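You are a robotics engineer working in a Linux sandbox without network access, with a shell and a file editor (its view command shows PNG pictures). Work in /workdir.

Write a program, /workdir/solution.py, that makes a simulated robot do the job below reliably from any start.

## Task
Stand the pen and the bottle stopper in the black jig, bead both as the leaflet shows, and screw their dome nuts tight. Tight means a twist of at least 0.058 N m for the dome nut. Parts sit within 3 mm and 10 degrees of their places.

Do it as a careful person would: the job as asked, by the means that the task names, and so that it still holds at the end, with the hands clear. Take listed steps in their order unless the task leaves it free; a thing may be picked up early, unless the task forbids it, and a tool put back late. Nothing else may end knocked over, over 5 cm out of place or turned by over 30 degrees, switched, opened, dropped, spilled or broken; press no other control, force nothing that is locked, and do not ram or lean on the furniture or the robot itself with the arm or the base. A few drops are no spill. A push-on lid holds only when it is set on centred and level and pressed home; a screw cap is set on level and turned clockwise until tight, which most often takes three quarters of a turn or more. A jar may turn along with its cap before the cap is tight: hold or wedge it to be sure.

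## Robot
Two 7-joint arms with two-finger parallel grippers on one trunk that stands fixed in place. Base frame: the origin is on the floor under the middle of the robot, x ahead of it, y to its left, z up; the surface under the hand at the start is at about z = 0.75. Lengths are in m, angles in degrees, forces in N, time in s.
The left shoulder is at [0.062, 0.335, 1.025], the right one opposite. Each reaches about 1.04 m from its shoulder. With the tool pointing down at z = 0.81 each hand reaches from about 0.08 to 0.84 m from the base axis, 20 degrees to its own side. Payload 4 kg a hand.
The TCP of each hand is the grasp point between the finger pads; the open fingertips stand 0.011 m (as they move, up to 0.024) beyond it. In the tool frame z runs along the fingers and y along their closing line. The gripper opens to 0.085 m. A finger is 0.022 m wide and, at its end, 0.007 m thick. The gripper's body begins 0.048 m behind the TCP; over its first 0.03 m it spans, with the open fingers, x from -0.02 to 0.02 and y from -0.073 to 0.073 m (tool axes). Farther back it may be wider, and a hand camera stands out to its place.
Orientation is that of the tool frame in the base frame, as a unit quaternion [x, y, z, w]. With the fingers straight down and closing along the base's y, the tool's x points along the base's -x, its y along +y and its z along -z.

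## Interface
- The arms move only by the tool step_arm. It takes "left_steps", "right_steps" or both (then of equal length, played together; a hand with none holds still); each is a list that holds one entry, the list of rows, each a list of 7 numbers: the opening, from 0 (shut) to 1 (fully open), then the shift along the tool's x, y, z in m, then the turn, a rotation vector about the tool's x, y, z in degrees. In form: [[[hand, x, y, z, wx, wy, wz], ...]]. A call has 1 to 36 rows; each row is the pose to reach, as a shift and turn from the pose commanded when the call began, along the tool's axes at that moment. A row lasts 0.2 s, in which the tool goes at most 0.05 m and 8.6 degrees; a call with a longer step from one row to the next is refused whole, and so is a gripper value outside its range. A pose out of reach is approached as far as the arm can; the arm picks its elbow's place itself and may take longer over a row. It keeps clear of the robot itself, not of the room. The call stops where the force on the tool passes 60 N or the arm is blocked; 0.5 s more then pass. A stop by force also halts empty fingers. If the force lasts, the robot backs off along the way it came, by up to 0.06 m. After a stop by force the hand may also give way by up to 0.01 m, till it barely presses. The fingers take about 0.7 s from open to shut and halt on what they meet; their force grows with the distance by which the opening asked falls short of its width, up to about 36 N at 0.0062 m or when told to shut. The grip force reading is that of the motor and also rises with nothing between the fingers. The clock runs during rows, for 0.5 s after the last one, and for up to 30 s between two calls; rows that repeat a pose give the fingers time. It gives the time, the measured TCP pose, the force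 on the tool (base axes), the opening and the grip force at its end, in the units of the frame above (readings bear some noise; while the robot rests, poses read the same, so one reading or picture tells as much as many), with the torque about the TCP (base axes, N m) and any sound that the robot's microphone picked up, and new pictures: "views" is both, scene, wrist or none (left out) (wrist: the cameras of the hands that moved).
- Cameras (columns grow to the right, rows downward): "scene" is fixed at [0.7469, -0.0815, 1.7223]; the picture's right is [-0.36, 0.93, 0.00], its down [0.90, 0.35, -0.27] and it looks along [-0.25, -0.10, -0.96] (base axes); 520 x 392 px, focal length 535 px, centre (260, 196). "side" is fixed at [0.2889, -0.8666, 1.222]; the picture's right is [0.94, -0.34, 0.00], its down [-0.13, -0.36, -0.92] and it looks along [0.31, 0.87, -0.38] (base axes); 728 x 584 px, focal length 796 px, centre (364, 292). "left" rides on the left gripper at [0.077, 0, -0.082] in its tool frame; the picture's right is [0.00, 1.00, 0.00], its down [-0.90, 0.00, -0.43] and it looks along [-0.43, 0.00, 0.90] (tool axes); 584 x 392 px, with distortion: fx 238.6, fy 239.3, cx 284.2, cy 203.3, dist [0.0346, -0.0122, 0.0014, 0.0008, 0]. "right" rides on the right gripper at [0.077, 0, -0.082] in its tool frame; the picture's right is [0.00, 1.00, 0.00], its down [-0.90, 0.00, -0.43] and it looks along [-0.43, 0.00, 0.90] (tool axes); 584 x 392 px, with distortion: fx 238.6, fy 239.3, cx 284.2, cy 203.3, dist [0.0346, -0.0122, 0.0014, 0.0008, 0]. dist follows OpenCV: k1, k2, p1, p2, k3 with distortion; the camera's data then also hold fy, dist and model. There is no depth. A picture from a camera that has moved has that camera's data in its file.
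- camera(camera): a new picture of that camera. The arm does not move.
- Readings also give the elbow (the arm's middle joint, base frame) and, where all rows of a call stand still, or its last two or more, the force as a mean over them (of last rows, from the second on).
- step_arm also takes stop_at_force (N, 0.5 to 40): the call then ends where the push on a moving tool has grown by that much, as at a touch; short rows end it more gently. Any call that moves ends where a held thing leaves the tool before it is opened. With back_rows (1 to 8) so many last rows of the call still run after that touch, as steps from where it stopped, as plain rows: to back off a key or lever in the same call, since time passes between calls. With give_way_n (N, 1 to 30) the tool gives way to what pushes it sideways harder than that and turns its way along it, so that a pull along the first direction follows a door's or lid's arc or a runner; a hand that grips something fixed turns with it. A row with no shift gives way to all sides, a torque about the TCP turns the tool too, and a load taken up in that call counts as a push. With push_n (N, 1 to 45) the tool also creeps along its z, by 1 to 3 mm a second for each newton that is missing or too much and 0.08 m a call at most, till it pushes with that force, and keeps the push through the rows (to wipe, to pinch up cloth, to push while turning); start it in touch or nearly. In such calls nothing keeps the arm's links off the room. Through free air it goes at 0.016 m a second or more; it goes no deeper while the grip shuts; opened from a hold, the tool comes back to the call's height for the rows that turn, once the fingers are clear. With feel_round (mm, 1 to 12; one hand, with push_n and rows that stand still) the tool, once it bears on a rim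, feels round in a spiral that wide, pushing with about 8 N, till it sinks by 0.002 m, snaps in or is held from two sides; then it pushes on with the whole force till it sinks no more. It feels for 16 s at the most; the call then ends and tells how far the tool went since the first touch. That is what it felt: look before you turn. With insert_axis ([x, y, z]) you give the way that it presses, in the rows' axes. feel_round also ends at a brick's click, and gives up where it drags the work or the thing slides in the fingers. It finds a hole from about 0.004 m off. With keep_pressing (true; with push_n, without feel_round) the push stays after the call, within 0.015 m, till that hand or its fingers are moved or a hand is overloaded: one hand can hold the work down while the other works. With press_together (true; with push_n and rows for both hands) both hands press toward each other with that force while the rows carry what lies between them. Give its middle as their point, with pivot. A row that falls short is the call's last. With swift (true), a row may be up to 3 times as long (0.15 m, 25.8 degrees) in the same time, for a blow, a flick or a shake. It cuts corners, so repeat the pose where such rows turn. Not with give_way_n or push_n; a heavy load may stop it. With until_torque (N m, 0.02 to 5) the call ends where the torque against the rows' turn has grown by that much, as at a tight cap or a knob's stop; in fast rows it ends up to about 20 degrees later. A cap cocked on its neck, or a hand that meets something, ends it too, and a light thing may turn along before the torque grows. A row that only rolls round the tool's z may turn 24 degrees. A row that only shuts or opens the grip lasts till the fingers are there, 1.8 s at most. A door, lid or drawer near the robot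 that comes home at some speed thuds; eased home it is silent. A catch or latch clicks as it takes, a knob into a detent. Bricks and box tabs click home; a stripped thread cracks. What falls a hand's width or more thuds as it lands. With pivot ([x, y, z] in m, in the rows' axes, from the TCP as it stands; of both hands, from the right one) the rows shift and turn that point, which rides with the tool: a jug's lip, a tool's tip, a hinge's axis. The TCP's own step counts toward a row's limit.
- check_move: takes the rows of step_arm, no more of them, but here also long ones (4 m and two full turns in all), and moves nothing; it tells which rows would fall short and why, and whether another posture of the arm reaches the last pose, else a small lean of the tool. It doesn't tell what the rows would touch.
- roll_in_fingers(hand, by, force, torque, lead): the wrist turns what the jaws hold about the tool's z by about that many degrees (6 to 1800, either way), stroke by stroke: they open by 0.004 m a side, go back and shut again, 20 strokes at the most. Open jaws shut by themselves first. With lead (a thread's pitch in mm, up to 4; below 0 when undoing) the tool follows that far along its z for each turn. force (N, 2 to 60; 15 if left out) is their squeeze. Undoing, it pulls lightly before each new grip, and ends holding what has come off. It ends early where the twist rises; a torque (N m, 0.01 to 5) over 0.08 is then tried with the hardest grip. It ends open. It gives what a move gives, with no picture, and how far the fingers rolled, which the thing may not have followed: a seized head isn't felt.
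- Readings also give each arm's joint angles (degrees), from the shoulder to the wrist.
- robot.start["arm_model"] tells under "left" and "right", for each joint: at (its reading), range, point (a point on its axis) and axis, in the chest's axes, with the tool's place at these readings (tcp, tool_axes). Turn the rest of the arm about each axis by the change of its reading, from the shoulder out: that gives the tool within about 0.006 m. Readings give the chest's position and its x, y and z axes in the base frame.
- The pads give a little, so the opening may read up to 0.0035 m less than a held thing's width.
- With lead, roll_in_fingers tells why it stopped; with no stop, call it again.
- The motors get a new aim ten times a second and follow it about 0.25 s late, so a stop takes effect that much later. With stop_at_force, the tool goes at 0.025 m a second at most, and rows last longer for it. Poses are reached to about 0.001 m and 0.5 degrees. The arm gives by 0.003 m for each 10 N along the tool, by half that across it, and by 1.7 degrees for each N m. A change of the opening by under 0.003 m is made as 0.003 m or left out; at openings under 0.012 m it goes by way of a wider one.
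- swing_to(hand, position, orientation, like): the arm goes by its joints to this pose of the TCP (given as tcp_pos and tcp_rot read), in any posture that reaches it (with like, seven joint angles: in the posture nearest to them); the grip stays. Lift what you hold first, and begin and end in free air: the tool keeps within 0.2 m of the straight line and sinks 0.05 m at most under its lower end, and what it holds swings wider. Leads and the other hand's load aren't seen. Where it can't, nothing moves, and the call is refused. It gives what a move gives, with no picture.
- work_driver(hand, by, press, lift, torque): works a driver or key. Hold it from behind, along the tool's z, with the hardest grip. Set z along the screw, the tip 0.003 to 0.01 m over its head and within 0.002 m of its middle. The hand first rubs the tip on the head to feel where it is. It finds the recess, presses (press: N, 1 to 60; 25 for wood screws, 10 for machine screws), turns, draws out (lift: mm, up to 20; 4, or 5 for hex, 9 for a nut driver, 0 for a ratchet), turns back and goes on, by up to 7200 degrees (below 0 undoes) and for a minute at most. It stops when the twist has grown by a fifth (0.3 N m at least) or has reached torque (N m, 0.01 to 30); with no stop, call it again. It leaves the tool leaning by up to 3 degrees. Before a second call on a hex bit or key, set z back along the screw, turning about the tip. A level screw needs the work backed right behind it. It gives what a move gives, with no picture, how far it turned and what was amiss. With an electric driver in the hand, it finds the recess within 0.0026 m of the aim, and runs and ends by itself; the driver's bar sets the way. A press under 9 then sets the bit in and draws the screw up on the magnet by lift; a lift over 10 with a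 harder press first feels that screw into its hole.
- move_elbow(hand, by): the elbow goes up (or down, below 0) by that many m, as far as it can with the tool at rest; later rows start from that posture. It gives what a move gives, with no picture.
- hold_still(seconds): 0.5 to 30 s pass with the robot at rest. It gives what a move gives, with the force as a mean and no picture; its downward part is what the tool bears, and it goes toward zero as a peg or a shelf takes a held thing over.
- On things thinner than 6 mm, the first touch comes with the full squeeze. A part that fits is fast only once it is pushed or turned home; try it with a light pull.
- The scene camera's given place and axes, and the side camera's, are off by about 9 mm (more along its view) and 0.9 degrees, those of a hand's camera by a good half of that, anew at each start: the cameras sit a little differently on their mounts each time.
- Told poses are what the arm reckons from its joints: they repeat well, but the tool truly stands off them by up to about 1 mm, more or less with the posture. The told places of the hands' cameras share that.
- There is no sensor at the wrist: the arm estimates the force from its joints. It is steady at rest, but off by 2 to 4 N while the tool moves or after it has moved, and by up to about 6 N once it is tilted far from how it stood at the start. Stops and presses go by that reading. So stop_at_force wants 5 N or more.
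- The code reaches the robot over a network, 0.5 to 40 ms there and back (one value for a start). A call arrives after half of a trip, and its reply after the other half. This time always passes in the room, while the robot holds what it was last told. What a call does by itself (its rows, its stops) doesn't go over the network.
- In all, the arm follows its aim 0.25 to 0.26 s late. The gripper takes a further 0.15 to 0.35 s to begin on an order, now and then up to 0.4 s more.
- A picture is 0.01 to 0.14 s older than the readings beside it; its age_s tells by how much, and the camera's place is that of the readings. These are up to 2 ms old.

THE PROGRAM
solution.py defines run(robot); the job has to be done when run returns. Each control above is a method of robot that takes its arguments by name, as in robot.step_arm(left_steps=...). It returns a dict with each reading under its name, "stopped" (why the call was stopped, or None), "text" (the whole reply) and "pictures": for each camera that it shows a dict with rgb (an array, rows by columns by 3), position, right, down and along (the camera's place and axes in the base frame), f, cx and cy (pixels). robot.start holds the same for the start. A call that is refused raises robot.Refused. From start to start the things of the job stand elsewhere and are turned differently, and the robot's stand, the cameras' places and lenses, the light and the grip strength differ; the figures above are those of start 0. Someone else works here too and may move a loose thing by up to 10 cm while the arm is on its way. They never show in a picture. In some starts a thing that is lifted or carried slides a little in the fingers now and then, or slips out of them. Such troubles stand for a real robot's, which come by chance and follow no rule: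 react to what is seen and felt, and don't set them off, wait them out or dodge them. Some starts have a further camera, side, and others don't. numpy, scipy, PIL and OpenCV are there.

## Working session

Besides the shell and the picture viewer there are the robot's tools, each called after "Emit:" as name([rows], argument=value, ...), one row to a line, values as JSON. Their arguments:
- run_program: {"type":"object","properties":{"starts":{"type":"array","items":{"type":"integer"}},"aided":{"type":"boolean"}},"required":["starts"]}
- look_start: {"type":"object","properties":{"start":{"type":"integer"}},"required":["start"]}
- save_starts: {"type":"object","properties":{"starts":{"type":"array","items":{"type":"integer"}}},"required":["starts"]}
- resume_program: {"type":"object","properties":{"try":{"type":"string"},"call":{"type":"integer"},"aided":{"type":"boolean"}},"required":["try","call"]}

Start 0 reads:
clock: 0.0
left_tcp_pos: [0.4526, 0.0811, 1.0977]
left_tcp_rot: [0.0, 1.0, 0.0, 0.0]
left_ft_force: [0.0, 0.0, 0.0]
left_torque: [0.0, 0.0, 0.0]
left_gripper_width: 0.0851
left_grip_force: 0.1
left_joint angles: [21.0, 22.1, -17.8, 70.4, 6.5, 88.4, 142.3]
left_elbow: [0.2079, 0.2789, 1.4151]
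right_tcp_pos: [0.5028, -0.3742, 1.0387]
right_tcp_rot: [-0.002, 1.0, -0.001, 0.0]
right_ft_force: [0.0, 0.0, 0.0]
right_torque: [0.0, 0.0, 0.0]
right_gripper_width: 0.0851
right_grip_force: 0.1
right_joint angles: [29.1, 24.4, 52.9, 85.5, -19.5, 79.8, -155.1]
right_elbow: [0.2199, -0.25, 1.406]
chest position: [-0.0001, 0.0001, 1.0246]
chest axes: [[1.0, 0.0, 0.0], [0.0, 1.0, 0.0], [0.0, 0.0, 1.0]]
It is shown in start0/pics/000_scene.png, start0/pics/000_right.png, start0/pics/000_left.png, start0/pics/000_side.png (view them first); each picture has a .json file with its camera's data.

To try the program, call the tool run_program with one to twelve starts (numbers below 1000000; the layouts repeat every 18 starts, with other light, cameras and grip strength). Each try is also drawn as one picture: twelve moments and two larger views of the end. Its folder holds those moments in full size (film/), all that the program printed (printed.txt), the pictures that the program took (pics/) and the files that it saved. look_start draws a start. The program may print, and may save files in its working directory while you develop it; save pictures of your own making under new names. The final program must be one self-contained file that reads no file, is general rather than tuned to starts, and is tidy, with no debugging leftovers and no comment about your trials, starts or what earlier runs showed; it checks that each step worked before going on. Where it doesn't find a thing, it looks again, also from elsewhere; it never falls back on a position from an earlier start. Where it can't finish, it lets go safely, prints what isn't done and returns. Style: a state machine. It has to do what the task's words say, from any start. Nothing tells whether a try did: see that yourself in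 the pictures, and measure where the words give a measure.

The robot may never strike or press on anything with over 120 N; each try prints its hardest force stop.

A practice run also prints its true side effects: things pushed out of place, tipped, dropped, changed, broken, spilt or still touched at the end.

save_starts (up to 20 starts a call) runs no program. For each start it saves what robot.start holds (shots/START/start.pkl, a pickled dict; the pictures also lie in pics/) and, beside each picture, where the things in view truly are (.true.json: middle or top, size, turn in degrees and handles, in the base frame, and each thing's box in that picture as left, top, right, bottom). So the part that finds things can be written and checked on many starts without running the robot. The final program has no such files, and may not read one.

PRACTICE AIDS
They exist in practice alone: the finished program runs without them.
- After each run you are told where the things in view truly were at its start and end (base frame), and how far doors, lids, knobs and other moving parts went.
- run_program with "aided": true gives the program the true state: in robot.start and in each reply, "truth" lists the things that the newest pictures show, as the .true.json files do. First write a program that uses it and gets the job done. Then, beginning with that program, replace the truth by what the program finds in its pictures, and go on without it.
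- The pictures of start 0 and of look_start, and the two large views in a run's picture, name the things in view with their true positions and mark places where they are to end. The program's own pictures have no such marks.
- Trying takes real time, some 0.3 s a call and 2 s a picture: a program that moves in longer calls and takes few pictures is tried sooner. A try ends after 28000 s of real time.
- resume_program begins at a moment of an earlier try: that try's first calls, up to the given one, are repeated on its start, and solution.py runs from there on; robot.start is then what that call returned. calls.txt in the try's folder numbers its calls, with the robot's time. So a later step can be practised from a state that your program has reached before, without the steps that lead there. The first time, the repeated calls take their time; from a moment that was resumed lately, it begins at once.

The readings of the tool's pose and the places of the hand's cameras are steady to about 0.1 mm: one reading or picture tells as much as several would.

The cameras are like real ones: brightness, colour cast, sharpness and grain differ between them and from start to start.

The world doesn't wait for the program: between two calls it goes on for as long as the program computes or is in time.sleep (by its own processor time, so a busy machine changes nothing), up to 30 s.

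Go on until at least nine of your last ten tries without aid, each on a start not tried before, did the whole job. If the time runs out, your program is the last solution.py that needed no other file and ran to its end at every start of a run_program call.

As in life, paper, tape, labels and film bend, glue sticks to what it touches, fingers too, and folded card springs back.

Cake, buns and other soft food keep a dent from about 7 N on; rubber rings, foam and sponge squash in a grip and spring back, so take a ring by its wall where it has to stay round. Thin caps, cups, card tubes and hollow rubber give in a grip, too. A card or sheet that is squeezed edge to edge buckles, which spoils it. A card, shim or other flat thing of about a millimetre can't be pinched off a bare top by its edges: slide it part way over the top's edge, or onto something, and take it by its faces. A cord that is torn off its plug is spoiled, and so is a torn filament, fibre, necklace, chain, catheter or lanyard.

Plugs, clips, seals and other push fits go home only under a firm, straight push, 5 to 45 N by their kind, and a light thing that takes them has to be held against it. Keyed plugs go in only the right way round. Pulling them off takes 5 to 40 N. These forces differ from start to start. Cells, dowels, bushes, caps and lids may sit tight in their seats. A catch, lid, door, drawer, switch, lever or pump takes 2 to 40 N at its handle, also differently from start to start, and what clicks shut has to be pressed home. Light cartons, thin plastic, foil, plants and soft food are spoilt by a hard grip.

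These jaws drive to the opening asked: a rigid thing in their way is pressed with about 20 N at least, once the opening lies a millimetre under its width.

```bash
cd /workdir; ls -laR . | head -60; nproc; free -g; python3 -V; pip list 2>/dev/null | head -60
```

```text
.:
total 16
drwxr-xr-x  4 agent agent 4096 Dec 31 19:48 .
drwxr-xr-x 22 root  root  4096 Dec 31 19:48 ..
drwxr-xr-x  2 agent agent 4096 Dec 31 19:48 pics
drwxr-xr-x  3 agent agent 4096 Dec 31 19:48 start0

./pics:
total 8
drwxr-xr-x 2 agent agent 4096 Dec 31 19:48 .
drwxr-xr-x 4 agent agent 4096 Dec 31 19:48 ..

./start0:
total 12
drwxr-xr-x 3 agent agent 4096 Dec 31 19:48 .
drwxr-xr-x 4 agent agent 4096 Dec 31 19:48 ..
drwxr-xr-x 2 agent agent 4096 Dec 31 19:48 pics

./start0/pics:
total 1752
drwxr-xr-x 2 agent agent   4096 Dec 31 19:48 .
drwxr-xr-x 3 agent agent   4096 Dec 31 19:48 ..
-rw-r--r-- 1 agent agent    275 Jan  1  1970 000_left.json
-rw-r--r-- 1 agent agent 357009 Jan  1  1970 000_left.png
-rw-r--r-- 1 agent agent    273 Jan  1  1970 000_right.json
-rw-r--r-- 1 agent agent 329484 Jan  1  1970 000_right.png
-rw-r--r-- 1 agent agent    197 Jan  1  1970 000_scene.json
-rw-r--r-- 1 agent agent 368977 Jan  1  1970 000_scene.png
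-rw-r--r-- 1 agent agent    197 Jan  1  1970 000_side.json
-rw-r--r-- 1 agent agent 702232 Jan  1  1970 000_side.png
2
               total        used        free      shared  buff/cache   available
Mem:               3           0           3           0           0           3
Swap:              0           0           0
Python 3.13.15
```

View /workdir/start0/pics/000_scene.png

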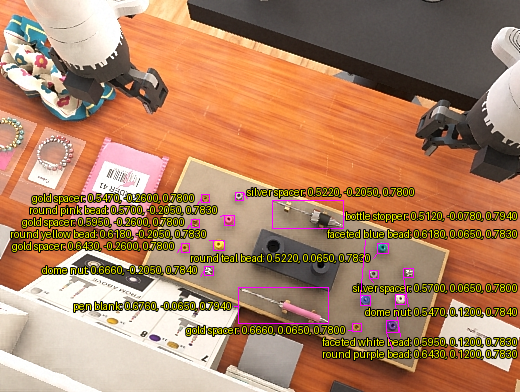

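View /workdir/start0/pics/000_right.png

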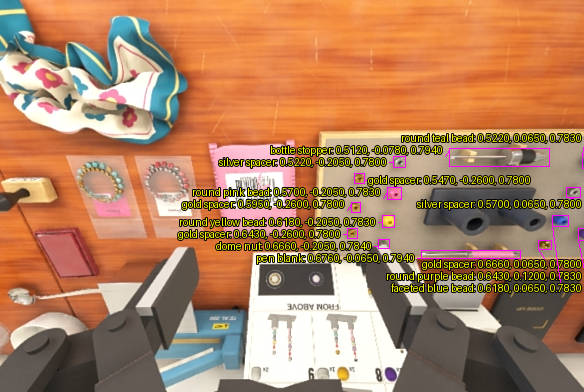

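View /workdir/start0/pics/000_left.png

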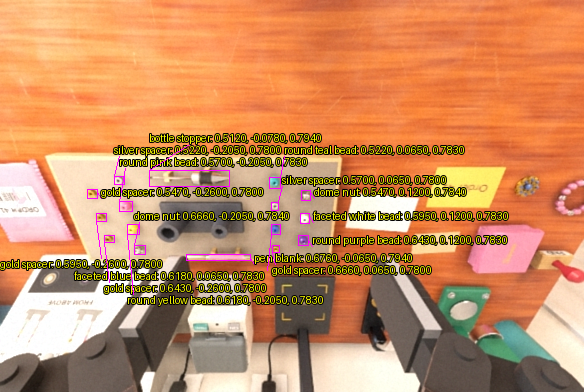

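View /workdir/start0/pics/000_side.png

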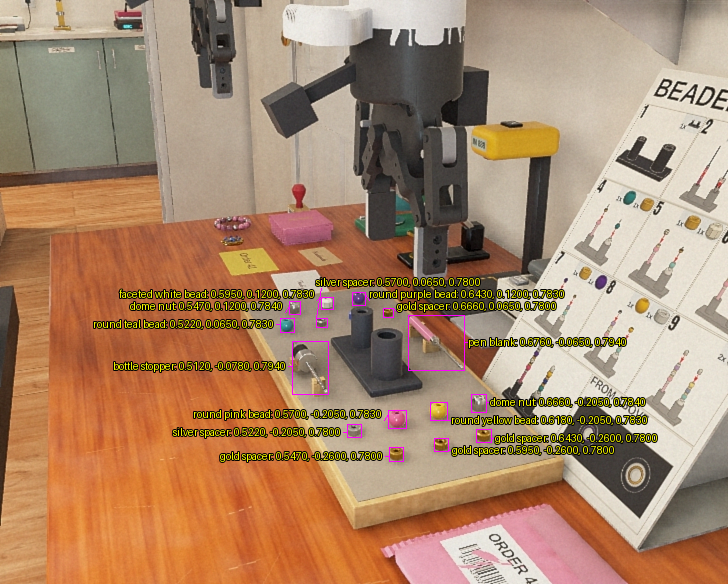

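Emit:
save_starts(starts=[0,1,2,3,4,5,6,7,8,9,10,11,12,13,14,15,16,17])

```text
shots/0: start.pkl, pics/000_scene.true.json, pics/000_right.true.json, pics/000_left.true.json, pics/000_side.true.json
shots/1: start.pkl, pics/000_scene.true.json, pics/000_right.true.json, pics/000_left.true.json, pics/000_side.true.json
shots/2: start.pkl, pics/000_scene.true.json, pics/000_right.true.json, pics/000_left.true.json, pics/000_side.true.json
shots/3: start.pkl, pics/000_scene.true.json, pics/000_right.true.json, pics/000_left.true.json, pics/000_side.true.json
shots/4: start.pkl, pics/000_scene.true.json, pics/000_right.true.json, pics/000_left.true.json, pics/000_side.true.json
shots/5: start.pkl, pics/000_scene.true.json, pics/000_right.true.json, pics/000_left.true.json, pics/000_side.true.json
shots/6: start.pkl, pics/000_scene.true.json, pics/000_right.true.json, pics/000_left.true.json, pics/000_side.true.json
shots/7: start.pkl, pics/000_scene.true.json, pics/000_right.true.json, pics/000_left.true.json, pics/000_side.true.json
shots/8: start.pkl, pics/000_scene.true.json, pics/000_right.true.json, pics/000_left.true.json, pics/000_side.true.json
shots/9: start.pkl, pics/000_scene.true.json, pics/000_right.true.json, pics/000_left.true.json, pics/000_side.true.json
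shots/10: start.pkl, pics/000_scene.true.json, pics/000_right.true.json, pics/000_left.true.json, pics/000_side.true.json
shots/11: start.pkl, pics/000_scene.true.json, pics/000_right.true.json, pics/000_left.true.json, pics/000_side.true.json
shots/12: start.pkl, pics/000_scene.true.json, pics/000_right.true.json, pics/000_left.true.json, pics/000_side.true.json
shots/13: start.pkl, pics/000_scene.true.json, pics/000_right.true.json, pics/000_left.true.json, pics/000_side.true.json
shots/14: start.pkl, pics/000_scene.true.json, pics/000_right.true.json, pics/000_left.true.json, pics/000_side.true.json
shots/15: start.pkl, pics/000_scene.true.json, pics/000_right.true.json, pics/000_left.true.json, pics/000_side.true.json
shots/16: start.pkl, pics/000_scene.true.json, pics/000_right.true.json, pics/000_left.true.json, pics/000_side.true.json
shots/17: start.pkl, pics/000_scene.true.json, pics/000_right.true.json, pics/000_left.true.json, pics/000_side.true.json
```

```bash
cd /workdir; cat start0/pics/*.json; python3 -c "import numpy, scipy, cv2, PIL; print(numpy.__version__, scipy.__version__, cv2.__version__, PIL.__version__)"; python3 -c "import sklearn"; python3 -c "import torch"; python3 -c "import matplotlib"; python3 -c "import mujoco"; which gcc g++
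```

```text
{"position": [0.3763, 0.0803, 1.1796], "right": [0.0024, 1.0, -0.0009], "down": [0.9024, -0.0018, 0.4311], "along": [0.4311, -0.0017, -0.9024], "f": 238.6, "cx": 284.2, "cy": 203.3, "fy": 239.3, "dist": [0.0346, -0.0122, 0.0014, 0.0008, 0], "model": "radial", "age_s": 0.023}{"position": [0.4265, -0.375, 1.1208], "right": [-0.0012, 1.0, -0.0014], "down": [0.9024, 0.0017, 0.431], "along": [0.431, -0.0007, -0.9024], "f": 238.6, "cx": 284.2, "cy": 203.3, "fy": 239.3, "dist": [0.0346, -0.0122, 0.0014, 0.0008, 0], "model": "radial", "age_s": 0.042}{"position": [0.7469, -0.0815, 1.7223], "right": [-0.3612, 0.9325, 0.0], "down": [0.899, 0.3483, -0.2656], "along": [-0.2477, -0.096, -0.9641], "f": 535.1, "cx": 260.0, "cy": 196.0, "age_s": 0.041}{"position": [0.2889, -0.8666, 1.222], "right": [0.9421, -0.3354, 0.0], "down": [-0.1283, -0.3603, -0.924], "along": [0.3099, 0.8705, -0.3824], "f": 796.0, "cx": 364.0, "cy": 292.0, "age_s": 0.041}2.3.5 1.16.1 4.12.0 12.3.0Traceback (most recent call last):
  File "<string>", line 1, in <module>
    import sklearn
ModuleNotFoundError: No module named 'sklearn'
Traceback (most recent call last):
  File "<string>", line 1, in <module>
    import torch
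ModuleNotFoundError: No module named 'torch'
Traceback (most recent call last):
  File "<string>", line 1, in <module>
    import matplotlib
ModuleNotFoundError: No module named 'matplotlib'
which: no gcc in (/usr/local/sbin:/usr/local/bin:/usr/sbin:/usr/bin:/sbin:/bin)
which: no g++ in (/usr/local/sbin:/usr/local/bin:/usr/sbin:/usr/bin:/sbin:/bin)
```

```bash
cd /workdir; ls shots/0 shots/0/pics; cat shots/0/pics/000_scene.true.json; echo; cat shots/0/pics/000_side.true.json | head -c 1500; python3 - <<'E'
import pickle
d=pickle.load(open('shots/0/start.pkl','rb'))
for k,v in d.items():
    if k=='pictures':
        for c,p in v.items(): print(c,{a:(b if a!='rgb' else b.shape) for a,b in p.items()})
    else: print(k,':',v)
E
```

```text
shots/0:
pics
start.pkl

shots/0/pics:
000_left.json
000_left.png
000_left.true.json
000_right.json
000_right.png
000_right.true.json
000_scene.json
000_scene.png
000_scene.true.json
000_side.json
000_side.png
000_side.true.json
{"time_s": 0.0, "things": [{"name": "pen blank", "centre": [0.676, -0.065, 0.794], "size": [0.011, 0.011, 0.16], "yaw": 0.0, "tilt": 90, "foot_top_z": [0.788, 0.8], "box": [238, 287, 328, 323]}, {"name": "round pink bead", "centre": [0.57, -0.205, 0.783], "size": [0.019, 0.019, 0.015], "yaw": -90.0, "tilt": 0, "foot_top_z": [0.776, 0.791], "box": [224, 215, 234, 225]}, {"name": "gold spacer", "centre": [0.666, 0.065, 0.78], "size": [0.014, 0.014, 0.008], "yaw": -90.0, "tilt": 0, "foot_top_z": [0.776, 0.784], "box": [352, 323, 361, 331]}, {"name": "faceted white bead", "centre": [0.595, 0.12, 0.783], "size": [0.017, 0.017, 0.014], "yaw": -90.0, "tilt": 0, "foot_top_z": [0.776, 0.79], "box": [395, 294, 405, 304]}, {"name": "gold spacer", "centre": [0.547, -0.26, 0.78], "size": [0.014, 0.014, 0.008], "yaw": -90.0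, "tilt": 0, "foot_top_z": [0.776, 0.784], "box": [201, 194, 209, 202]}, {"name": "round purple bead", "centre": [0.643, 0.12, 0.783], "size": [0.019, 0.019, 0.015], "yaw": -90.0, "tilt": 0, "foot_top_z": [0.776, 0.791], "box": [386, 320, 398, 332]}, {"name": "silver spacer", "centre": [0.522, -0.205, 0.78], "size": [0.014, 0.014, 0.008], "yaw": -90.0, "tilt": 0, "foot_top_z": [0.776, 0.784], "box": [235, 192, 243, 200]}, {"name": "bottle stopper", "centre": [0.512, -0.078, 0.794], "size": [0.025, 0.025, 0.132], "yaw": -177.0, "tilt": 90, "foot_top_z": [0.781, 0.807], "box": [272, 200, 343, 228]}, {"name": "silver spacer", "centre": [0.57, 0.065, 0.78], "size": [0.014, 0.014, 0.008], "yaw": -90.0, "tilt": 0, "foot_top_z": [0.776, 0.784], "box": [369, 270, 378, 278]}, {"name": "round teal bead", "centre": [0.522, 0.065, 0.783], "size": [0.019, 0.019, 0.015], "yaw": -90.0, "tilt": 0, "foot_top_z": [0.776, 0.791], "box": [377, 243, 388, 253]}, {"name": "gold spacer", "centre": [0.595, -0.26, 0.78], "size": [0.014, 0.014, 0.008], "yaw": -90.0, "tilt": 0, "foot_top_z": [0.776, 0.784], "box": [191, 219, 199, 227]}, {"name": "faceted blue bead", "centre": [0.618, 0.065, 0.783], "size": [0.017, 0.017, 0.014], "yaw": -90.0, "tilt": 0, "foot_top_z": [0.776, 0.79], "box": [360, 295, 370, 305]}, {"name": "gold spacer", "centre": [0.643, -0.26, 0.78], "size": [0.014, 0.014, 0.008], "yaw": -90.0, "tilt": 0, "foot_top_z": [0.776, 0.784], "box": [181, 243, 189, 252]}, {"name": "round yellow bead", "centre": [0.618, -0.205, 0.783], "size": [0.019, 0.019, 0.015], "yaw": -90.0, "tilt": 0, "foot_top_z": [0.776, 0.791], "box": [213, 240, 224, 250]}, {"name": "dome nut", "centre": [0.547, 0.12, 0.784], "size": [0.015, 0.015, 0.017], "yaw": -90.0, "tilt": 0, "foot_top_z": [0.776, 0.793], "box":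 [403, 268, 413, 277]}, {"name": "dome nut", "centre": [0.666, -0.205, 0.784], "size": [0.015, 0.015, 0.017], "yaw": -90.0, "tilt": 0, "foot_top_z": [0.776, 0.793], "box": [204, 266, 213, 275]}]}
{"time_s": 0.0, "things": [{"name": "pen blank", "centre": [0.676, -0.065, 0.794], "size": [0.011, 0.011, 0.16], "yaw": 0.0, "tilt": 90, "foot_top_z": [0.788, 0.8], "box": [408, 315, 464, 370]}, {"name": "round pink bead", "centre": [0.57, -0.205, 0.783], "size": [0.019, 0.019, 0.015], "yaw": -90.0, "tilt": 0, "foot_top_z": [0.776, 0.791], "box": [388, 410, 406, 428]}, {"name": "gold spacer", "centre": [0.666, 0.065, 0.78], "size": [0.014, 0.014, 0.008], "yaw": -90.0, "tilt": 0, "foot_top_z": [0.776, 0.784], "box": [383, 308, 393, 317]}, {"name": "faceted white bead", "centre": [0.595, 0.12, 0.783], "size": [0.017, 0.017, 0.014], "yaw": -90.0, "tilt": 0, "foot_top_z": [0.776, 0.79], "box": [321, 297, 333, 309]}, {"name": "gold spacer", "centre": [0.547, -0.26, 0.78], "size": [0.014, 0.014, 0.008], "yaw": -90.0, "tilt": 0, "foot_top_z": [0.776, 0.784], "box": [389, 447, 403, 461]}, {"name": "round purple bead", "centre": [0.643, 0.12, 0.783], "size": [0.019, 0.019, 0.015], "yaw": -90.0, "tilt": 0, "foot_top_z": [0.776, 0.791], "box": [352, 292, 365, 305]}, {"name": "silver spacer", "centre": [0.522, -0.205, 0.78], "size": [0.014, 0.014, 0.008], "yaw": -90.0, "tilt": 0, "foot_top_z": [0.776, 0.784], "box": [347, 424, 361, 437]}, {"name": "bottle stopper", "centre": [0.512, -0.078, 0.794], "size": [0.025, 0.025, 0.132], "yaw": -177.0, "tilt": 90, "foot_top_z": [0.781, 0.807], "box": [292, 341, 328, 394]}, {"name": "silver spacer", "centre": [0.57, 0.065, 0.78], "size": [0.014, 0stopped : None
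text : clock: 0.0
left_tcp_pos: [0.4526, 0.0811, 1.0977]
left_tcp_rot: [0.0, 1.0, 0.0, 0.0]
left_ft_force: [0.0, 0.0, 0.0]
left_torque: [0.0, 0.0, 0.0]
left_gripper_width: 0.0851
left_grip_force: 0.1
left_joint angles: [21.0, 22.1, -17.8, 70.4, 6.5, 88.4, 142.3]
left_elbow: [0.2079, 0.2789, 1.4151]
right_tcp_pos: [0.5028, -0.3742, 1.0387]
right_tcp_rot: [-0.002, 1.0, -0.001, 0.0]
right_ft_force: [0.0, 0.0, 0.0]
right_torque: [0.0, 0.0, 0.0]
right_gripper_width: 0.0851
right_grip_force: 0.1
right_joint angles: [29.1, 24.4, 52.9, 85.5, -19.5, 79.8, -155.1]
right_elbow: [0.2199, -0.25, 1.406]
chest position: [-0.0001, 0.0001, 1.0246]
chest axes: [[1.0, 0.0, 0.0], [0.0, 1.0, 0.0], [0.0, 0.0, 1.0]]
clock : 0.0
left_tcp_pos : [0.4526, 0.0811, 1.0977]
left_tcp_rot : [0.0, 1.0, 0.0, 0.0]
left_ft_force : [0.0, 0.0, 0.0]
left_torque : [0.0, 0.0, 0.0]
left_gripper_width : 0.0851
left_grip_force : 0.1
left_joint angles : [21.0, 22.1, -17.8, 70.4, 6.5, 88.4, 142.3]
left_elbow : [0.2079, 0.2789, 1.4151]
right_tcp_pos : [0.5028, -0.3742, 1.0387]
right_tcp_rot : [-0.002, 1.0, -0.001, 0.0]
right_ft_force : [0.0, 0.0, 0.0]
right_torque : [0.0, 0.0, 0.0]
right_gripper_width : 0.0851
right_grip_force : 0.1
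right_joint angles : [29.1, 24.4, 52.9, 85.5, -19.5, 79.8, -155.1]
right_elbow : [0.2199, -0.25, 1.406]
chest position : [-0.0001, 0.0001, 1.0246]
chest axes : [[1.0, 0.0, 0.0], [0.0, 1.0, 0.0], [0.0, 0.0, 1.0]]
scene {'position': array([ 0.7469, -0.0815,  1.7223]), 'right': array([-0.3612,  0.9325,  0.    ]), 'down': array([ 0.899 ,  0.3483, -0.2656]), 'along': array([-0.2477, -0.096 , -0.9641]), 'f': 535.1, 'cx': 260.0, 'cy': 196.0, 'age_s': 0.041, 'rgb': (392, 520, 3)}
right {'position': array([ 0.4265, -0.375 ,  1.1208]), 'right': array([-0.0012,  1.    , -0.0014]), 'down': array([0.9024, 0.0017, 0.431 ]), 'along': array([ 4.310e-01, -7.000e-04, -9.024e-01]), 'f': 238.6, 'cx': 284.2, 'cy': 203.3, 'fy': 239.3, 'dist': array([ 0.0346, -0.0122,  0.0014,  0.0008,  0.    ]), 'model': 'radial', 'age_s': 0.042, 'rgb': (392, 584, 3)}
left {'position': array([0.3763, 0.0803, 1.1796]), 'right': array([ 2.4e-03,  1.0e+00, -9.0e-04]), 'down': array([ 0.9024, -0.0018,  0.4311]), 'along': array([ 0.4311, -0.0017, -0.9024]), 'f': 238.6, 'cx': 284.2, 'cy': 203.3, 'fy': 239.3, 'dist': array([ 0.0346, -0.0122,  0.0014,  0.0008,  0.    ]), 'model': 'radial', 'age_s': 0.023, 'rgb': (392, 584, 3)}
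side {'position': array([ 0.2889, -0.8666,  1.222 ]), 'right': array([ 0.9421, -0.3354,  0.    ]), 'down': array([-0.1283, -0.3603, -0.924 ]), 'along': array([ 0.3099,  0.8705, -0.3824]), 'f': 796.0, 'cx': 364.0, 'cy': 292.0, 'age_s': 0.041, 'rgb': (584, 728, 3)}
arm_model : {'left': {'at': [21.03, 22.14, -17.76, 70.45, 6.55, 88.39, 142.3], 'range': [[-175.0, 175.0], [-126.0, 126.0], [-175.0, 175.0], [2.0, 145.0], [-175.0, 175.0], [-117.0, 117.0], [-175.0, 175.0]], 'point': [[0.06, 0.33, -0.1284], [0.0619, 0.335, 0.0], [0.1382, 0.3125, 0.1949], [0.2084, 0.2791, 0.3905], [0.3692, 0.1465, 0.3853], [0.4529, 0.0816, 0.3823], [0.4527, 0.0813, 0.2149]], 'axis': [[0.0, 0.0, -1.0], [0.3588, 0.9334, 0.0], [0.3517, -0.1352, 0.9263], [0.6055, 0.7875, -0.115], [0.7905, -0.6119, -0.0282], [0.6121, 0.7908, -0.001], [-0.0006, -0.0008, -1.0]], 'slides': [False, False, False, False, False, False, False], 'tcp': [0.4526, 0.0812, 0.0728], 'tool_axes': [[-1.0, 0.0008, 0.0006], [0.0008, 1.0, -0.0008], [-0.0006, -0.0008, -1.0]]}, 'right': {'at': [29.09, 24.41, 52.89, 85.47, -19.47, 79.83, -155.06], 'range': [[-175.0, 175.0], [-126.0, 126.0], [-175.0, 175.0], [2.0, 145.0], [-175.0, 175.0], [-117.0, 117.0], [-175.0, 175.0]], 'point': [[0.06, -0.33, -0.1284], [0.0626, -0.3347, 0.0], [0.1417, -0.298, 0.1916], [0.2198, -0.2501, 0.3811], [0.4083, -0.3305, 0.3422], [0.503, -0.3741, 0.3234], [0.503, -0.3741, 0.156]], 'axis': [[0.0, 0.0, 1.0], [-0.4862, 0.8739, 0.0], [-0.3611, -0.2009, -0.9106], [0.3413, 0.8803, -0.3295], [-0.8936, 0.4126, 0.1766], [0.4189, 0.908, -0.0016], [0.0007, 0.0014, 1.0]], 'slides': [False, False, False, False, False, False, False], 'tcp': [0.5029, -0.3743, 0.0139], 'tool_axes': [[-1.0, -0.0031, 0.0007], [-0.0031, 1.0, -0.0014], [-0.0007, -0.0014, -1.0]]}}
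```

```bash
cd /workdir; mkdir -p v; python3 - <<'E'
import pickle,json,numpy as np,cv2
for s in range(18):
    d=pickle.load(open(f'shots/{s}/start.pkl','rb'))
    th={}
    for c in ['scene','left','right','side']:
        try: t=json.load(open(f'shots/{s}/pics/000_{c}.true.json'))
        except: continue
        for x in t['things']: th[(x['name'],tuple(x['centre']))]=x
    print('=== ',s,d['left_tcp_pos'],d['right_tcp_pos'],d['chest position'],{c:(p['rgb'].shape,p['f']) for c,p in d['pictures'].items()})
    print('  '+'; '.join(f"{x['name']} {x['centre']} {x['yaw']}"+(f" {x['size']}" if 'pen' in x['name'] or 'stop' in x['name'] else '') for k,x in sorted(th.items())))
E
```

```text
===  0 [0.4526, 0.0811, 1.0977] [0.5028, -0.3742, 1.0387] [-0.0001, 0.0001, 1.0246] {'scene': ((392, 520, 3), 535.1), 'right': ((392, 584, 3), 238.6), 'left': ((392, 584, 3), 238.6), 'side': ((584, 728, 3), 796.0)}
  bottle stopper [0.512, -0.078, 0.794] -177.0 [0.025, 0.025, 0.132]; dome nut [0.547, 0.12, 0.784] -90.0; dome nut [0.666, -0.205, 0.784] -90.0; faceted blue bead [0.618, 0.065, 0.783] -90.0; faceted white bead [0.595, 0.12, 0.783] -90.0; gold spacer [0.547, -0.26, 0.78] -90.0; gold spacer [0.595, -0.26, 0.78] -90.0; gold spacer [0.643, -0.26, 0.78] -90.0; gold spacer [0.666, 0.065, 0.78] -90.0; pen blank [0.676, -0.065, 0.794] 0.0 [0.011, 0.011, 0.16]; round pink bead [0.57, -0.205, 0.783] -90.0; round purple bead [0.643, 0.12, 0.783] -90.0; round teal bead [0.522, 0.065, 0.783] -90.0; round yellow bead [0.618, -0.205, 0.783] -90.0; silver spacer [0.522, -0.205, 0.78] -90.0; silver spacer [0.57, 0.065, 0.78] -90.0
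===  1 [0.4301, 0.1626, 1.0705] [0.4906, -0.2349, 1.0365] [0.0001, -0.0, 1.0247] {'scene': ((392, 520, 3), 538.5), 'right': ((392, 584, 3), 238.6), 'left': ((392, 584, 3), 238.6), 'side': ((584, 728, 3), 759.8)}
  bottle stopper [0.512, 0.022, 0.794] -177.0 [0.025, 0.025, 0.132]; dome nut [0.547, 0.22, 0.784] -90.0; dome nut [0.666, -0.105, 0.784] -90.0; faceted blue bead [0.618, 0.165, 0.783] -90.0; faceted white bead [0.595, 0.22, 0.783] -90.0; gold spacer [0.547, -0.16, 0.78] -90.0; gold spacer [0.595, -0.16, 0.78] -90.0; gold spacer [0.643, -0.16, 0.78] -90.0; gold spacer [0.666, 0.165, 0.78] -90.0; pen blank [0.676, 0.035, 0.794] 0.0 [0.011, 0.011, 0.16]; round pink bead [0.57, -0.105, 0.783] -90.0; round purple bead [0.643, 0.22, 0.783] -90.0; round teal bead [0.522, 0.165, 0.783] -90.0; round yellow bead [0.618, -0.105, 0.783] -90.0; silver spacer [0.522, -0.105, 0.78] -90.0; silver spacer [0.57, 0.165, 0.78] -90.0
===  2 [0.4406, 0.1323, 1.0633] [0.5229, -0.3803, 1.0431] [0.0002, -0.0, 1.025] {'scene': ((392, 520, 3), 518.6), 'right': ((392, 584, 3), 238.6), 'left': ((392, 584, 3), 238.6), 'side': ((584, 728, 3), 802.3)}
  bottle stopper [0.512, -0.078, 0.794] -177.0 [0.025, 0.025, 0.132]; dome nut [0.547, 0.12, 0.784] -90.0; dome nut [0.666, -0.205, 0.784] -90.0; faceted blue bead [0.618, 0.065, 0.783] -90.0; faceted white bead [0.595, 0.12, 0.783] -90.0; gold spacer [0.547, -0.26, 0.78] -90.0; gold spacer [0.595, -0.26, 0.78] -90.0; gold spacer [0.643, -0.26, 0.78] -90.0; gold spacer [0.666, 0.065, 0.78] -90.0; pen blank [0.676, -0.065, 0.794] 0.0 [0.011, 0.011, 0.16]; round pink bead [0.57, -0.205, 0.783] -90.0; round purple bead [0.643, 0.12, 0.783] -90.0; round teal bead [0.522, 0.065, 0.783] -90.0; round yellow bead [0.618, -0.205, 0.783] -90.0; silver spacer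 [0.522, -0.205, 0.78] -90.0; silver spacer [0.57, 0.065, 0.78] -90.0
===  3 [0.4273, 0.169, 1.105] [0.4152, -0.1978, 1.103] [-0.0, 0.0, 1.0249] {'scene': ((392, 520, 3), 538.5), 'right': ((392, 584, 3), 238.6), 'left': ((392, 584, 3), 238.6), 'side': ((584, 728, 3), 802.3)}
  bottle stopper [0.612, -0.078, 0.794] -177.0 [0.025, 0.025, 0.132]; dome nut [0.647, 0.12, 0.784] -90.0; dome nut [0.766, -0.205, 0.784] -90.0; faceted blue bead [0.718, 0.065, 0.783] -90.0; faceted white bead [0.695, 0.12, 0.783] -90.0; gold spacer [0.647, -0.26, 0.78] -90.0; gold spacer [0.695, -0.26, 0.78] -90.0; gold spacer [0.743, -0.26, 0.78] -90.0; gold spacer [0.766, 0.065, 0.78] -90.0; pen blank [0.776, -0.065, 0.794] 0.0 [0.011, 0.011, 0.16]; round pink bead [0.67, -0.205, 0.783] -90.0; round purple bead [0.743, 0.12, 0.783] -90.0; round teal bead [0.622, 0.065, 0.783] -90.0; round yellow bead [0.718, -0.205, 0.783] -90.0; silver spacer [0.622, -0.205, 0.78] -90.0; silver spacer [0.67, 0.065, 0.78] -90.0
===  4 [0.4563, 0.0593, 1.1323] [0.5024, -0.3749, 1.0407] [-0.0, 0.0, 1.0246] {'scene': ((392, 520, 3), 537.7), 'right': ((392, 584, 3), 238.6), 'left': ((392, 584, 3), 238.6), 'side': ((584, 728, 3), 802.3)}
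  bottle stopper [0.562, -0.128, 0.794] -177.0 [0.025, 0.025, 0.132]; dome nut [0.597, 0.07, 0.784] -90.0; dome nut [0.716, -0.255, 0.784] -90.0; faceted blue bead [0.668, 0.015, 0.783] -90.0; faceted white bead [0.645, 0.07, 0.783] -90.0; gold spacer [0.597, -0.31, 0.78] -90.0; gold spacer [0.645, -0.31, 0.78] -90.0; gold spacer [0.693, -0.31, 0.78] -90.0; gold spacer [0.716, 0.015, 0.78] -90.0; pen blank [0.726, -0.115, 0.794] 0.0 [0.011, 0.011, 0.16]; round pink bead [0.62, -0.255, 0.783] -90.0; round purple bead [0.693, 0.07, 0.783] -90.0; round teal bead [0.572, 0.015, 0.783] -90.0; round yellow bead [0.668, -0.255, 0.783] -90.0; silver spacer [0.572, -0.255, 0.78] -90.0; silver spacer [0.62, 0.015, 0.78] -90.0
===  5 [0.4318, 0.1592, 1.1062] [0.4919, -0.2311, 1.0538] [0.0001, -0.0, 1.0247] {'scene': ((392, 520, 3), 538.5), 'right': ((392, 584, 3), 238.6), 'left': ((392, 584, 3), 238.6), 'side': ((584, 728, 3), 760.5)}
  bottle stopper [0.562, -0.078, 0.794] -177.0 [0.025, 0.025, 0.132]; dome nut [0.597, 0.12, 0.784] -90.0; dome nut [0.716, -0.205, 0.784] -90.0; faceted blue bead [0.668, 0.065, 0.783] -90.0; faceted white bead [0.645, 0.12, 0.783] -90.0; gold spacer [0.597, -0.26, 0.78] -90.0; gold spacer [0.645, -0.26, 0.78] -90.0; gold spacer [0.693, -0.26, 0.78] -90.0; gold spacer [0.716, 0.065, 0.78] -90.0; pen blank [0.726, -0.065, 0.794] 0.0 [0.011, 0.011, 0.16]; round pink bead [0.62, -0.205, 0.783] -90.0; round purple bead [0.693, 0.12, 0.783] -90.0; round teal bead [0.572, 0.065, 0.783] -90.0; round yellow bead [0.668, -0.205, 0.783] -90.0; silver spacer [0.572, -0.205, 0.78] -90.0; silver spacer [0.62, 0.065, 0.78] -90.0
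===  6 [0.4933, 0.2278, 1.057] [0.423, -0.1807, 1.0724] [0.0001, -0.0001, 1.0249] {'scene': ((392, 520, 3), 537.0), 'right': ((392, 584, 3), 238.6), 'left': ((392, 584, 3), 238.6), 'side': ((584, 728, 3), 760.0)}
  bottle stopper [0.562, -0.028, 0.794] -177.0 [0.025, 0.025, 0.132]; dome nut [0.597, 0.17, 0.784] -90.0; dome nut [0.716, -0.155, 0.784] -90.0; faceted blue bead [0.668, 0.115, 0.783] -90.0; faceted white bead [0.645, 0.17, 0.783] -90.0; gold spacer [0.597, -0.21, 0.78] -90.0; gold spacer [0.645, -0.21, 0.78] -90.0; gold spacer [0.693, -0.21, 0.78] -90.0; gold spacer [0.716, 0.115, 0.78] -90.0; pen blank [0.726, -0.015, 0.794] 0.0 [0.011, 0.011, 0.16]; round pink bead [0.62, -0.155, 0.783] -90.0; round purple bead [0.693, 0.17, 0.783] -90.0; round teal bead [0.572, 0.115, 0.783] -90.0; round yellow bead [0.668, -0.155, 0.783] -90.0; silver spacer [0.572, -0.155, 0.78] -90.0; silver spacer [0.62, 0.115, 0.78] -90.0
===  7 [0.5251, 0.1408, 1.0312] [0.4418, -0.3167, 1.0472] [0.0001, -0.0001, 1.0248] {'scene': ((392, 520, 3), 493.7), 'right': ((392, 584, 3), 238.6), 'left': ((392, 584, 3), 238.6), 'side': ((584, 728, 3), 802.3)}
  bottle stopper [0.512, -0.078, 0.794] -177.0 [0.025, 0.025, 0.132]; dome nut [0.547, 0.12, 0.784] -90.0; dome nut [0.666, -0.205, 0.784] -90.0; faceted blue bead [0.618, 0.065, 0.783] -90.0; faceted white bead [0.595, 0.12, 0.783] -90.0; gold spacer [0.547, -0.26, 0.78] -90.0; gold spacer [0.595, -0.26, 0.78] -90.0; gold spacer [0.643, -0.26, 0.78] -90.0; gold spacer [0.666, 0.065, 0.78] -90.0; pen blank [0.676, -0.065, 0.794] 0.0 [0.011, 0.011, 0.16]; round pink bead [0.57, -0.205, 0.783] -90.0; round purple bead [0.643, 0.12, 0.783] -90.0; round teal bead [0.522, 0.065, 0.783] -90.0; round yellow bead [0.618, -0.205, 0.783] -90.0; silver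 spacer [0.522, -0.205, 0.78] -90.0; silver spacer [0.57, 0.065, 0.78] -90.0
===  8 [0.4273, 0.1679, 1.0596] [0.4234, -0.18, 1.1093] [0.0, 0.0001, 1.0248] {'scene': ((392, 520, 3), 538.5), 'right': ((392, 584, 3), 238.6), 'left': ((392, 584, 3), 238.6), 'side': ((584, 728, 3), 778.3)}
  bottle stopper [0.612, 0.022, 0.794] -177.0 [0.025, 0.025, 0.132]; dome nut [0.647, 0.22, 0.784] -90.0; dome nut [0.766, -0.105, 0.784] -90.0; faceted blue bead [0.718, 0.165, 0.783] -90.0; faceted white bead [0.695, 0.22, 0.783] -90.0; gold spacer [0.647, -0.16, 0.78] -90.0; gold spacer [0.695, -0.16, 0.78] -90.0; gold spacer [0.743, -0.16, 0.78] -90.0; gold spacer [0.766, 0.165, 0.78] -90.0; pen blank [0.776, 0.035, 0.794] 0.0 [0.011, 0.011, 0.16]; round pink bead [0.67, -0.105, 0.783] -90.0; round purple bead [0.743, 0.22, 0.783] -90.0; round teal bead [0.622, 0.165, 0.783] -90.0; round yellow bead [0.718, -0.105, 0.783] -90.0; silver spacer [0.622, -0.105, 0.78] -90.0; silver spacer [0.67, 0.165, 0.78] -90.0
===  9 [0.4447, 0.118, 1.1054] [0.4686, -0.2752, 1.0295] [-0.0001, 0.0, 1.0249] {'scene': ((392, 520, 3), 523.2), 'right': ((392, 584, 3), 238.6), 'left': ((392, 584, 3), 238.6), 'side': ((584, 728, 3), 797.3)}
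  bottle stopper [0.512, -0.128, 0.794] -177.0 [0.025, 0.025, 0.132]; dome nut [0.547, 0.07, 0.784] -90.0; dome nut [0.666, -0.255, 0.784] -90.0; faceted blue bead [0.618, 0.015, 0.783] -90.0; faceted white bead [0.595, 0.07, 0.783] -90.0; gold spacer [0.547, -0.31, 0.78] -90.0; gold spacer [0.595, -0.31, 0.78] -90.0; gold spacer [0.643, -0.31, 0.78] -90.0; gold spacer [0.666, 0.015, 0.78] -90.0; pen blank [0.676, -0.115, 0.794] 0.0 [0.011, 0.011, 0.16]; round pink bead [0.57, -0.255, 0.783] -90.0; round purple bead [0.643, 0.07, 0.783] -90.0; round teal bead [0.522, 0.015, 0.783] -90.0; round yellow bead [0.618, -0.255, 0.783] -90.0; silver spacer [0.522, -0.255, 0.78] -90.0; silver spacer [0.57, 0.015, 0.78] -90.0
===  10 [0.4236, 0.18, 1.1294] [0.4142, -0.1984, 1.0899] [-0.0, 0.0, 1.0249] {'scene': ((392, 520, 3), 538.5), 'right': ((392, 584, 3), 238.6), 'left': ((392, 584, 3), 238.6), 'side': ((584, 728, 3), 756.5)}
  bottle stopper [0.512, 0.022, 0.794] -177.0 [0.025, 0.025, 0.132]; dome nut [0.547, 0.22, 0.784] -90.0; dome nut [0.666, -0.105, 0.784] -90.0; faceted blue bead [0.618, 0.165, 0.783] -90.0; faceted white bead [0.595, 0.22, 0.783] -90.0; gold spacer [0.547, -0.16, 0.78] -90.0; gold spacer [0.595, -0.16, 0.78] -90.0; gold spacer [0.643, -0.16, 0.78] -90.0; gold spacer [0.666, 0.165, 0.78] -90.0; pen blank [0.676, 0.035, 0.794] 0.0 [0.011, 0.011, 0.16]; round pink bead [0.57, -0.105, 0.783] -90.0; round purple bead [0.643, 0.22, 0.783] -90.0; round teal bead [0.522, 0.165, 0.783] -90.0; round yellow bead [0.618, -0.105, 0.783] -90.0; silver spacer [0.522, -0.105, 0.78] -90.0; silver spacer [0.57, 0.165, 0.78] -90.0
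===  11 [0.4309, 0.1621, 1.1094] [0.4499, -0.3046, 1.0845] [-0.0001, 0.0, 1.025] {'scene': ((392, 520, 3), 538.5), 'right': ((392, 584, 3), 238.6), 'left': ((392, 584, 3), 238.6), 'side': ((584, 728, 3), 802.3)}
  bottle stopper [0.612, -0.078, 0.794] -177.0 [0.025, 0.025, 0.132]; dome nut [0.647, 0.12, 0.784] -90.0; dome nut [0.766, -0.205, 0.784] -90.0; faceted blue bead [0.718, 0.065, 0.783] -90.0; faceted white bead [0.695, 0.12, 0.783] -90.0; gold spacer [0.647, -0.26, 0.78] -90.0; gold spacer [0.695, -0.26, 0.78] -90.0; gold spacer [0.743, -0.26, 0.78] -90.0; gold spacer [0.766, 0.065, 0.78] -90.0; pen blank [0.776, -0.065, 0.794] 0.0 [0.011, 0.011, 0.16]; round pink bead [0.67, -0.205, 0.783] -90.0; round purple bead [0.743, 0.12, 0.783] -90.0; round teal bead [0.622, 0.065, 0.783] -90.0; round yellow bead [0.718, -0.205, 0.783] -90.0; silver spacer [0.622, -0.205, 0.78] -90.0; silver spacer [0.67, 0.065, 0.78] -90.0
===  12 [0.4893, 0.2367, 1.0248] [0.4434, -0.1218, 1.1128] [0.0, -0.0001, 1.0249] {'scene': ((392, 520, 3), 538.5), 'right': ((392, 584, 3), 238.6), 'left': ((392, 584, 3), 238.6), 'side': ((584, 728, 3), 802.3)}
  bottle stopper [0.512, 0.072, 0.794] -177.0 [0.025, 0.025, 0.132]; dome nut [0.547, 0.27, 0.784] -90.0; dome nut [0.666, -0.055, 0.784] -90.0; faceted blue bead [0.618, 0.215, 0.783] -90.0; faceted white bead [0.595, 0.27, 0.783] -90.0; gold spacer [0.547, -0.11, 0.78] -90.0; gold spacer [0.595, -0.11, 0.78] -90.0; gold spacer [0.643, -0.11, 0.78] -90.0; gold spacer [0.666, 0.215, 0.78] -90.0; pen blank [0.676, 0.085, 0.794] 0.0 [0.011, 0.011, 0.16]; round pink bead [0.57, -0.055, 0.783] -90.0; round purple bead [0.643, 0.27, 0.783] -90.0; round teal bead [0.522, 0.215, 0.783] -90.0; round yellow bead [0.618, -0.055, 0.783] -90.0; silver spacer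 [0.522, -0.055, 0.78] -90.0; silver spacer [0.57, 0.215, 0.78] -90.0
===  13 [0.4315, 0.1601, 1.0584] [0.4236, -0.1796, 1.0769] [0.0001, 0.0, 1.0247] {'scene': ((392, 520, 3), 538.5), 'right': ((392, 584, 3), 238.6), 'left': ((392, 584, 3), 238.6), 'side': ((584, 728, 3), 749.8)}
  bottle stopper [0.562, -0.028, 0.794] -177.0 [0.025, 0.025, 0.132]; dome nut [0.597, 0.17, 0.784] -90.0; dome nut [0.716, -0.155, 0.784] -90.0; faceted blue bead [0.668, 0.115, 0.783] -90.0; faceted white bead [0.645, 0.17, 0.783] -90.0; gold spacer [0.597, -0.21, 0.78] -90.0; gold spacer [0.645, -0.21, 0.78] -90.0; gold spacer [0.693, -0.21, 0.78] -90.0; gold spacer [0.716, 0.115, 0.78] -90.0; pen blank [0.726, -0.015, 0.794] 0.0 [0.011, 0.011, 0.16]; round pink bead [0.62, -0.155, 0.783] -90.0; round purple bead [0.693, 0.17, 0.783] -90.0; round teal bead [0.572, 0.115, 0.783] -90.0; round yellow bead [0.668, -0.155, 0.783] -90.0; silver spacer [0.572, -0.155, 0.78] -90.0; silver spacer [0.62, 0.115, 0.78] -90.0
===  14 [0.4463, 0.1093, 1.1113] [0.5019, -0.3748, 1.0397] [0.0, 0.0, 1.0249] {'scene': ((392, 520, 3), 538.5), 'right': ((392, 584, 3), 238.6), 'left': ((392, 584, 3), 238.6), 'side': ((584, 728, 3), 802.3)}
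  bottle stopper [0.512, -0.128, 0.794] -177.0 [0.025, 0.025, 0.132]; dome nut [0.547, 0.07, 0.784] -90.0; dome nut [0.666, -0.255, 0.784] -90.0; faceted blue bead [0.618, 0.015, 0.783] -90.0; faceted white bead [0.595, 0.07, 0.783] -90.0; gold spacer [0.547, -0.31, 0.78] -90.0; gold spacer [0.595, -0.31, 0.78] -90.0; gold spacer [0.643, -0.31, 0.78] -90.0; gold spacer [0.666, 0.015, 0.78] -90.0; pen blank [0.676, -0.115, 0.794] 0.0 [0.011, 0.011, 0.16]; round pink bead [0.57, -0.255, 0.783] -90.0; round purple bead [0.643, 0.07, 0.783] -90.0; round teal bead [0.522, 0.015, 0.783] -90.0; round yellow bead [0.618, -0.255, 0.783] -90.0; silver spacer [0.522, -0.255, 0.78] -90.0; silver spacer [0.57, 0.015, 0.78] -90.0
===  15 [0.4487, 0.1007, 1.0609] [0.4954, -0.2233, 1.0556] [-0.0, -0.0001, 1.0247] {'scene': ((392, 520, 3), 477.2), 'right': ((392, 584, 3), 238.6), 'left': ((392, 584, 3), 238.6), 'side': ((584, 728, 3), 795.1)}
  bottle stopper [0.612, -0.078, 0.794] -177.0 [0.025, 0.025, 0.132]; dome nut [0.647, 0.12, 0.784] -90.0; dome nut [0.766, -0.205, 0.784] -90.0; faceted blue bead [0.718, 0.065, 0.783] -90.0; faceted white bead [0.695, 0.12, 0.783] -90.0; gold spacer [0.647, -0.26, 0.78] -90.0; gold spacer [0.695, -0.26, 0.78] -90.0; gold spacer [0.743, -0.26, 0.78] -90.0; gold spacer [0.766, 0.065, 0.78] -90.0; pen blank [0.776, -0.065, 0.794] 0.0 [0.011, 0.011, 0.16]; round pink bead [0.67, -0.205, 0.783] -90.0; round purple bead [0.743, 0.12, 0.783] -90.0; round teal bead [0.622, 0.065, 0.783] -90.0; round yellow bead [0.718, -0.205, 0.783] -90.0; silver spacer [0.622, -0.205, 0.78] -90.0; silver spacer [0.67, 0.065, 0.78] -90.0
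===  16 [0.4496, 0.0924, 1.0732] [0.5021, -0.2877, 1.0366] [-0.0002, 0.0002, 1.0249] {'scene': ((392, 520, 3), 538.5), 'right': ((392, 584, 3), 238.6), 'left': ((392, 584, 3), 238.6), 'side': ((584, 728, 3), 802.3)}
  bottle stopper [0.512, -0.078, 0.794] -177.0 [0.025, 0.025, 0.132]; dome nut [0.547, 0.12, 0.784] -90.0; dome nut [0.666, -0.205, 0.784] -90.0; faceted blue bead [0.618, 0.065, 0.783] -90.0; faceted white bead [0.595, 0.12, 0.783] -90.0; gold spacer [0.547, -0.26, 0.78] -90.0; gold spacer [0.595, -0.26, 0.78] -90.0; gold spacer [0.643, -0.26, 0.78] -90.0; gold spacer [0.666, 0.065, 0.78] -90.0; pen blank [0.676, -0.065, 0.794] 0.0 [0.011, 0.011, 0.16]; round pink bead [0.57, -0.205, 0.783] -90.0; round purple bead [0.643, 0.12, 0.783] -90.0; round teal bead [0.522, 0.065, 0.783] -90.0; round yellow bead [0.618, -0.205, 0.783] -90.0; silver spacer [0.522, -0.205, 0.78] -90.0; silver spacer [0.57, 0.065, 0.78] -90.0
===  17 [0.4986, 0.3005, 1.0942] [0.4427, -0.1224, 1.0765] [-0.0, 0.0002, 1.0249] {'scene': ((392, 520, 3), 538.5), 'right': ((392, 584, 3), 238.6), 'left': ((392, 584, 3), 238.6), 'side': ((584, 728, 3), 730.8)}
  bottle stopper [0.612, 0.072, 0.794] -177.0 [0.025, 0.025, 0.132]; dome nut [0.647, 0.27, 0.784] -90.0; dome nut [0.766, -0.055, 0.784] -90.0; faceted blue bead [0.718, 0.215, 0.783] -90.0; faceted white bead [0.695, 0.27, 0.783] -90.0; gold spacer [0.647, -0.11, 0.78] -90.0; gold spacer [0.695, -0.11, 0.78] -90.0; gold spacer [0.743, -0.11, 0.78] -90.0; gold spacer [0.766, 0.215, 0.78] -90.0; pen blank [0.776, 0.085, 0.794] 0.0 [0.011, 0.011, 0.16]; round pink bead [0.67, -0.055, 0.783] -90.0; round purple bead [0.743, 0.27, 0.783] -90.0; round teal bead [0.622, 0.215, 0.783] -90.0; round yellow bead [0.718, -0.055, 0.783] -90.0; silver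 spacer [0.622, -0.055, 0.78] -90.0; silver spacer [0.67, 0.215, 0.78] -90.0
```

```bash
cd /workdir; mkdir -p v; python3 - <<'E'
import pickle,json,numpy as np,cv2
ims=[]
for s in range(18):
    d=pickle.load(open(f'shots/{s}/start.pkl','rb'))
    im=d['pictures']['scene']['rgb'][:,:,::-1].copy()
    im=cv2.resize(im,(520,392))
    cv2.putText(im,str(s),(5,25),0,1,(0,255,0),2)
    ims.append(im)
for k in range(2):
    cv2.imwrite(f'v/scenes{k}.png',np.vstack([np.hstack(ims[k*9+i*3:k*9+i*3+3]) for i in range(3)]))
E
```

```text
(no output)
```

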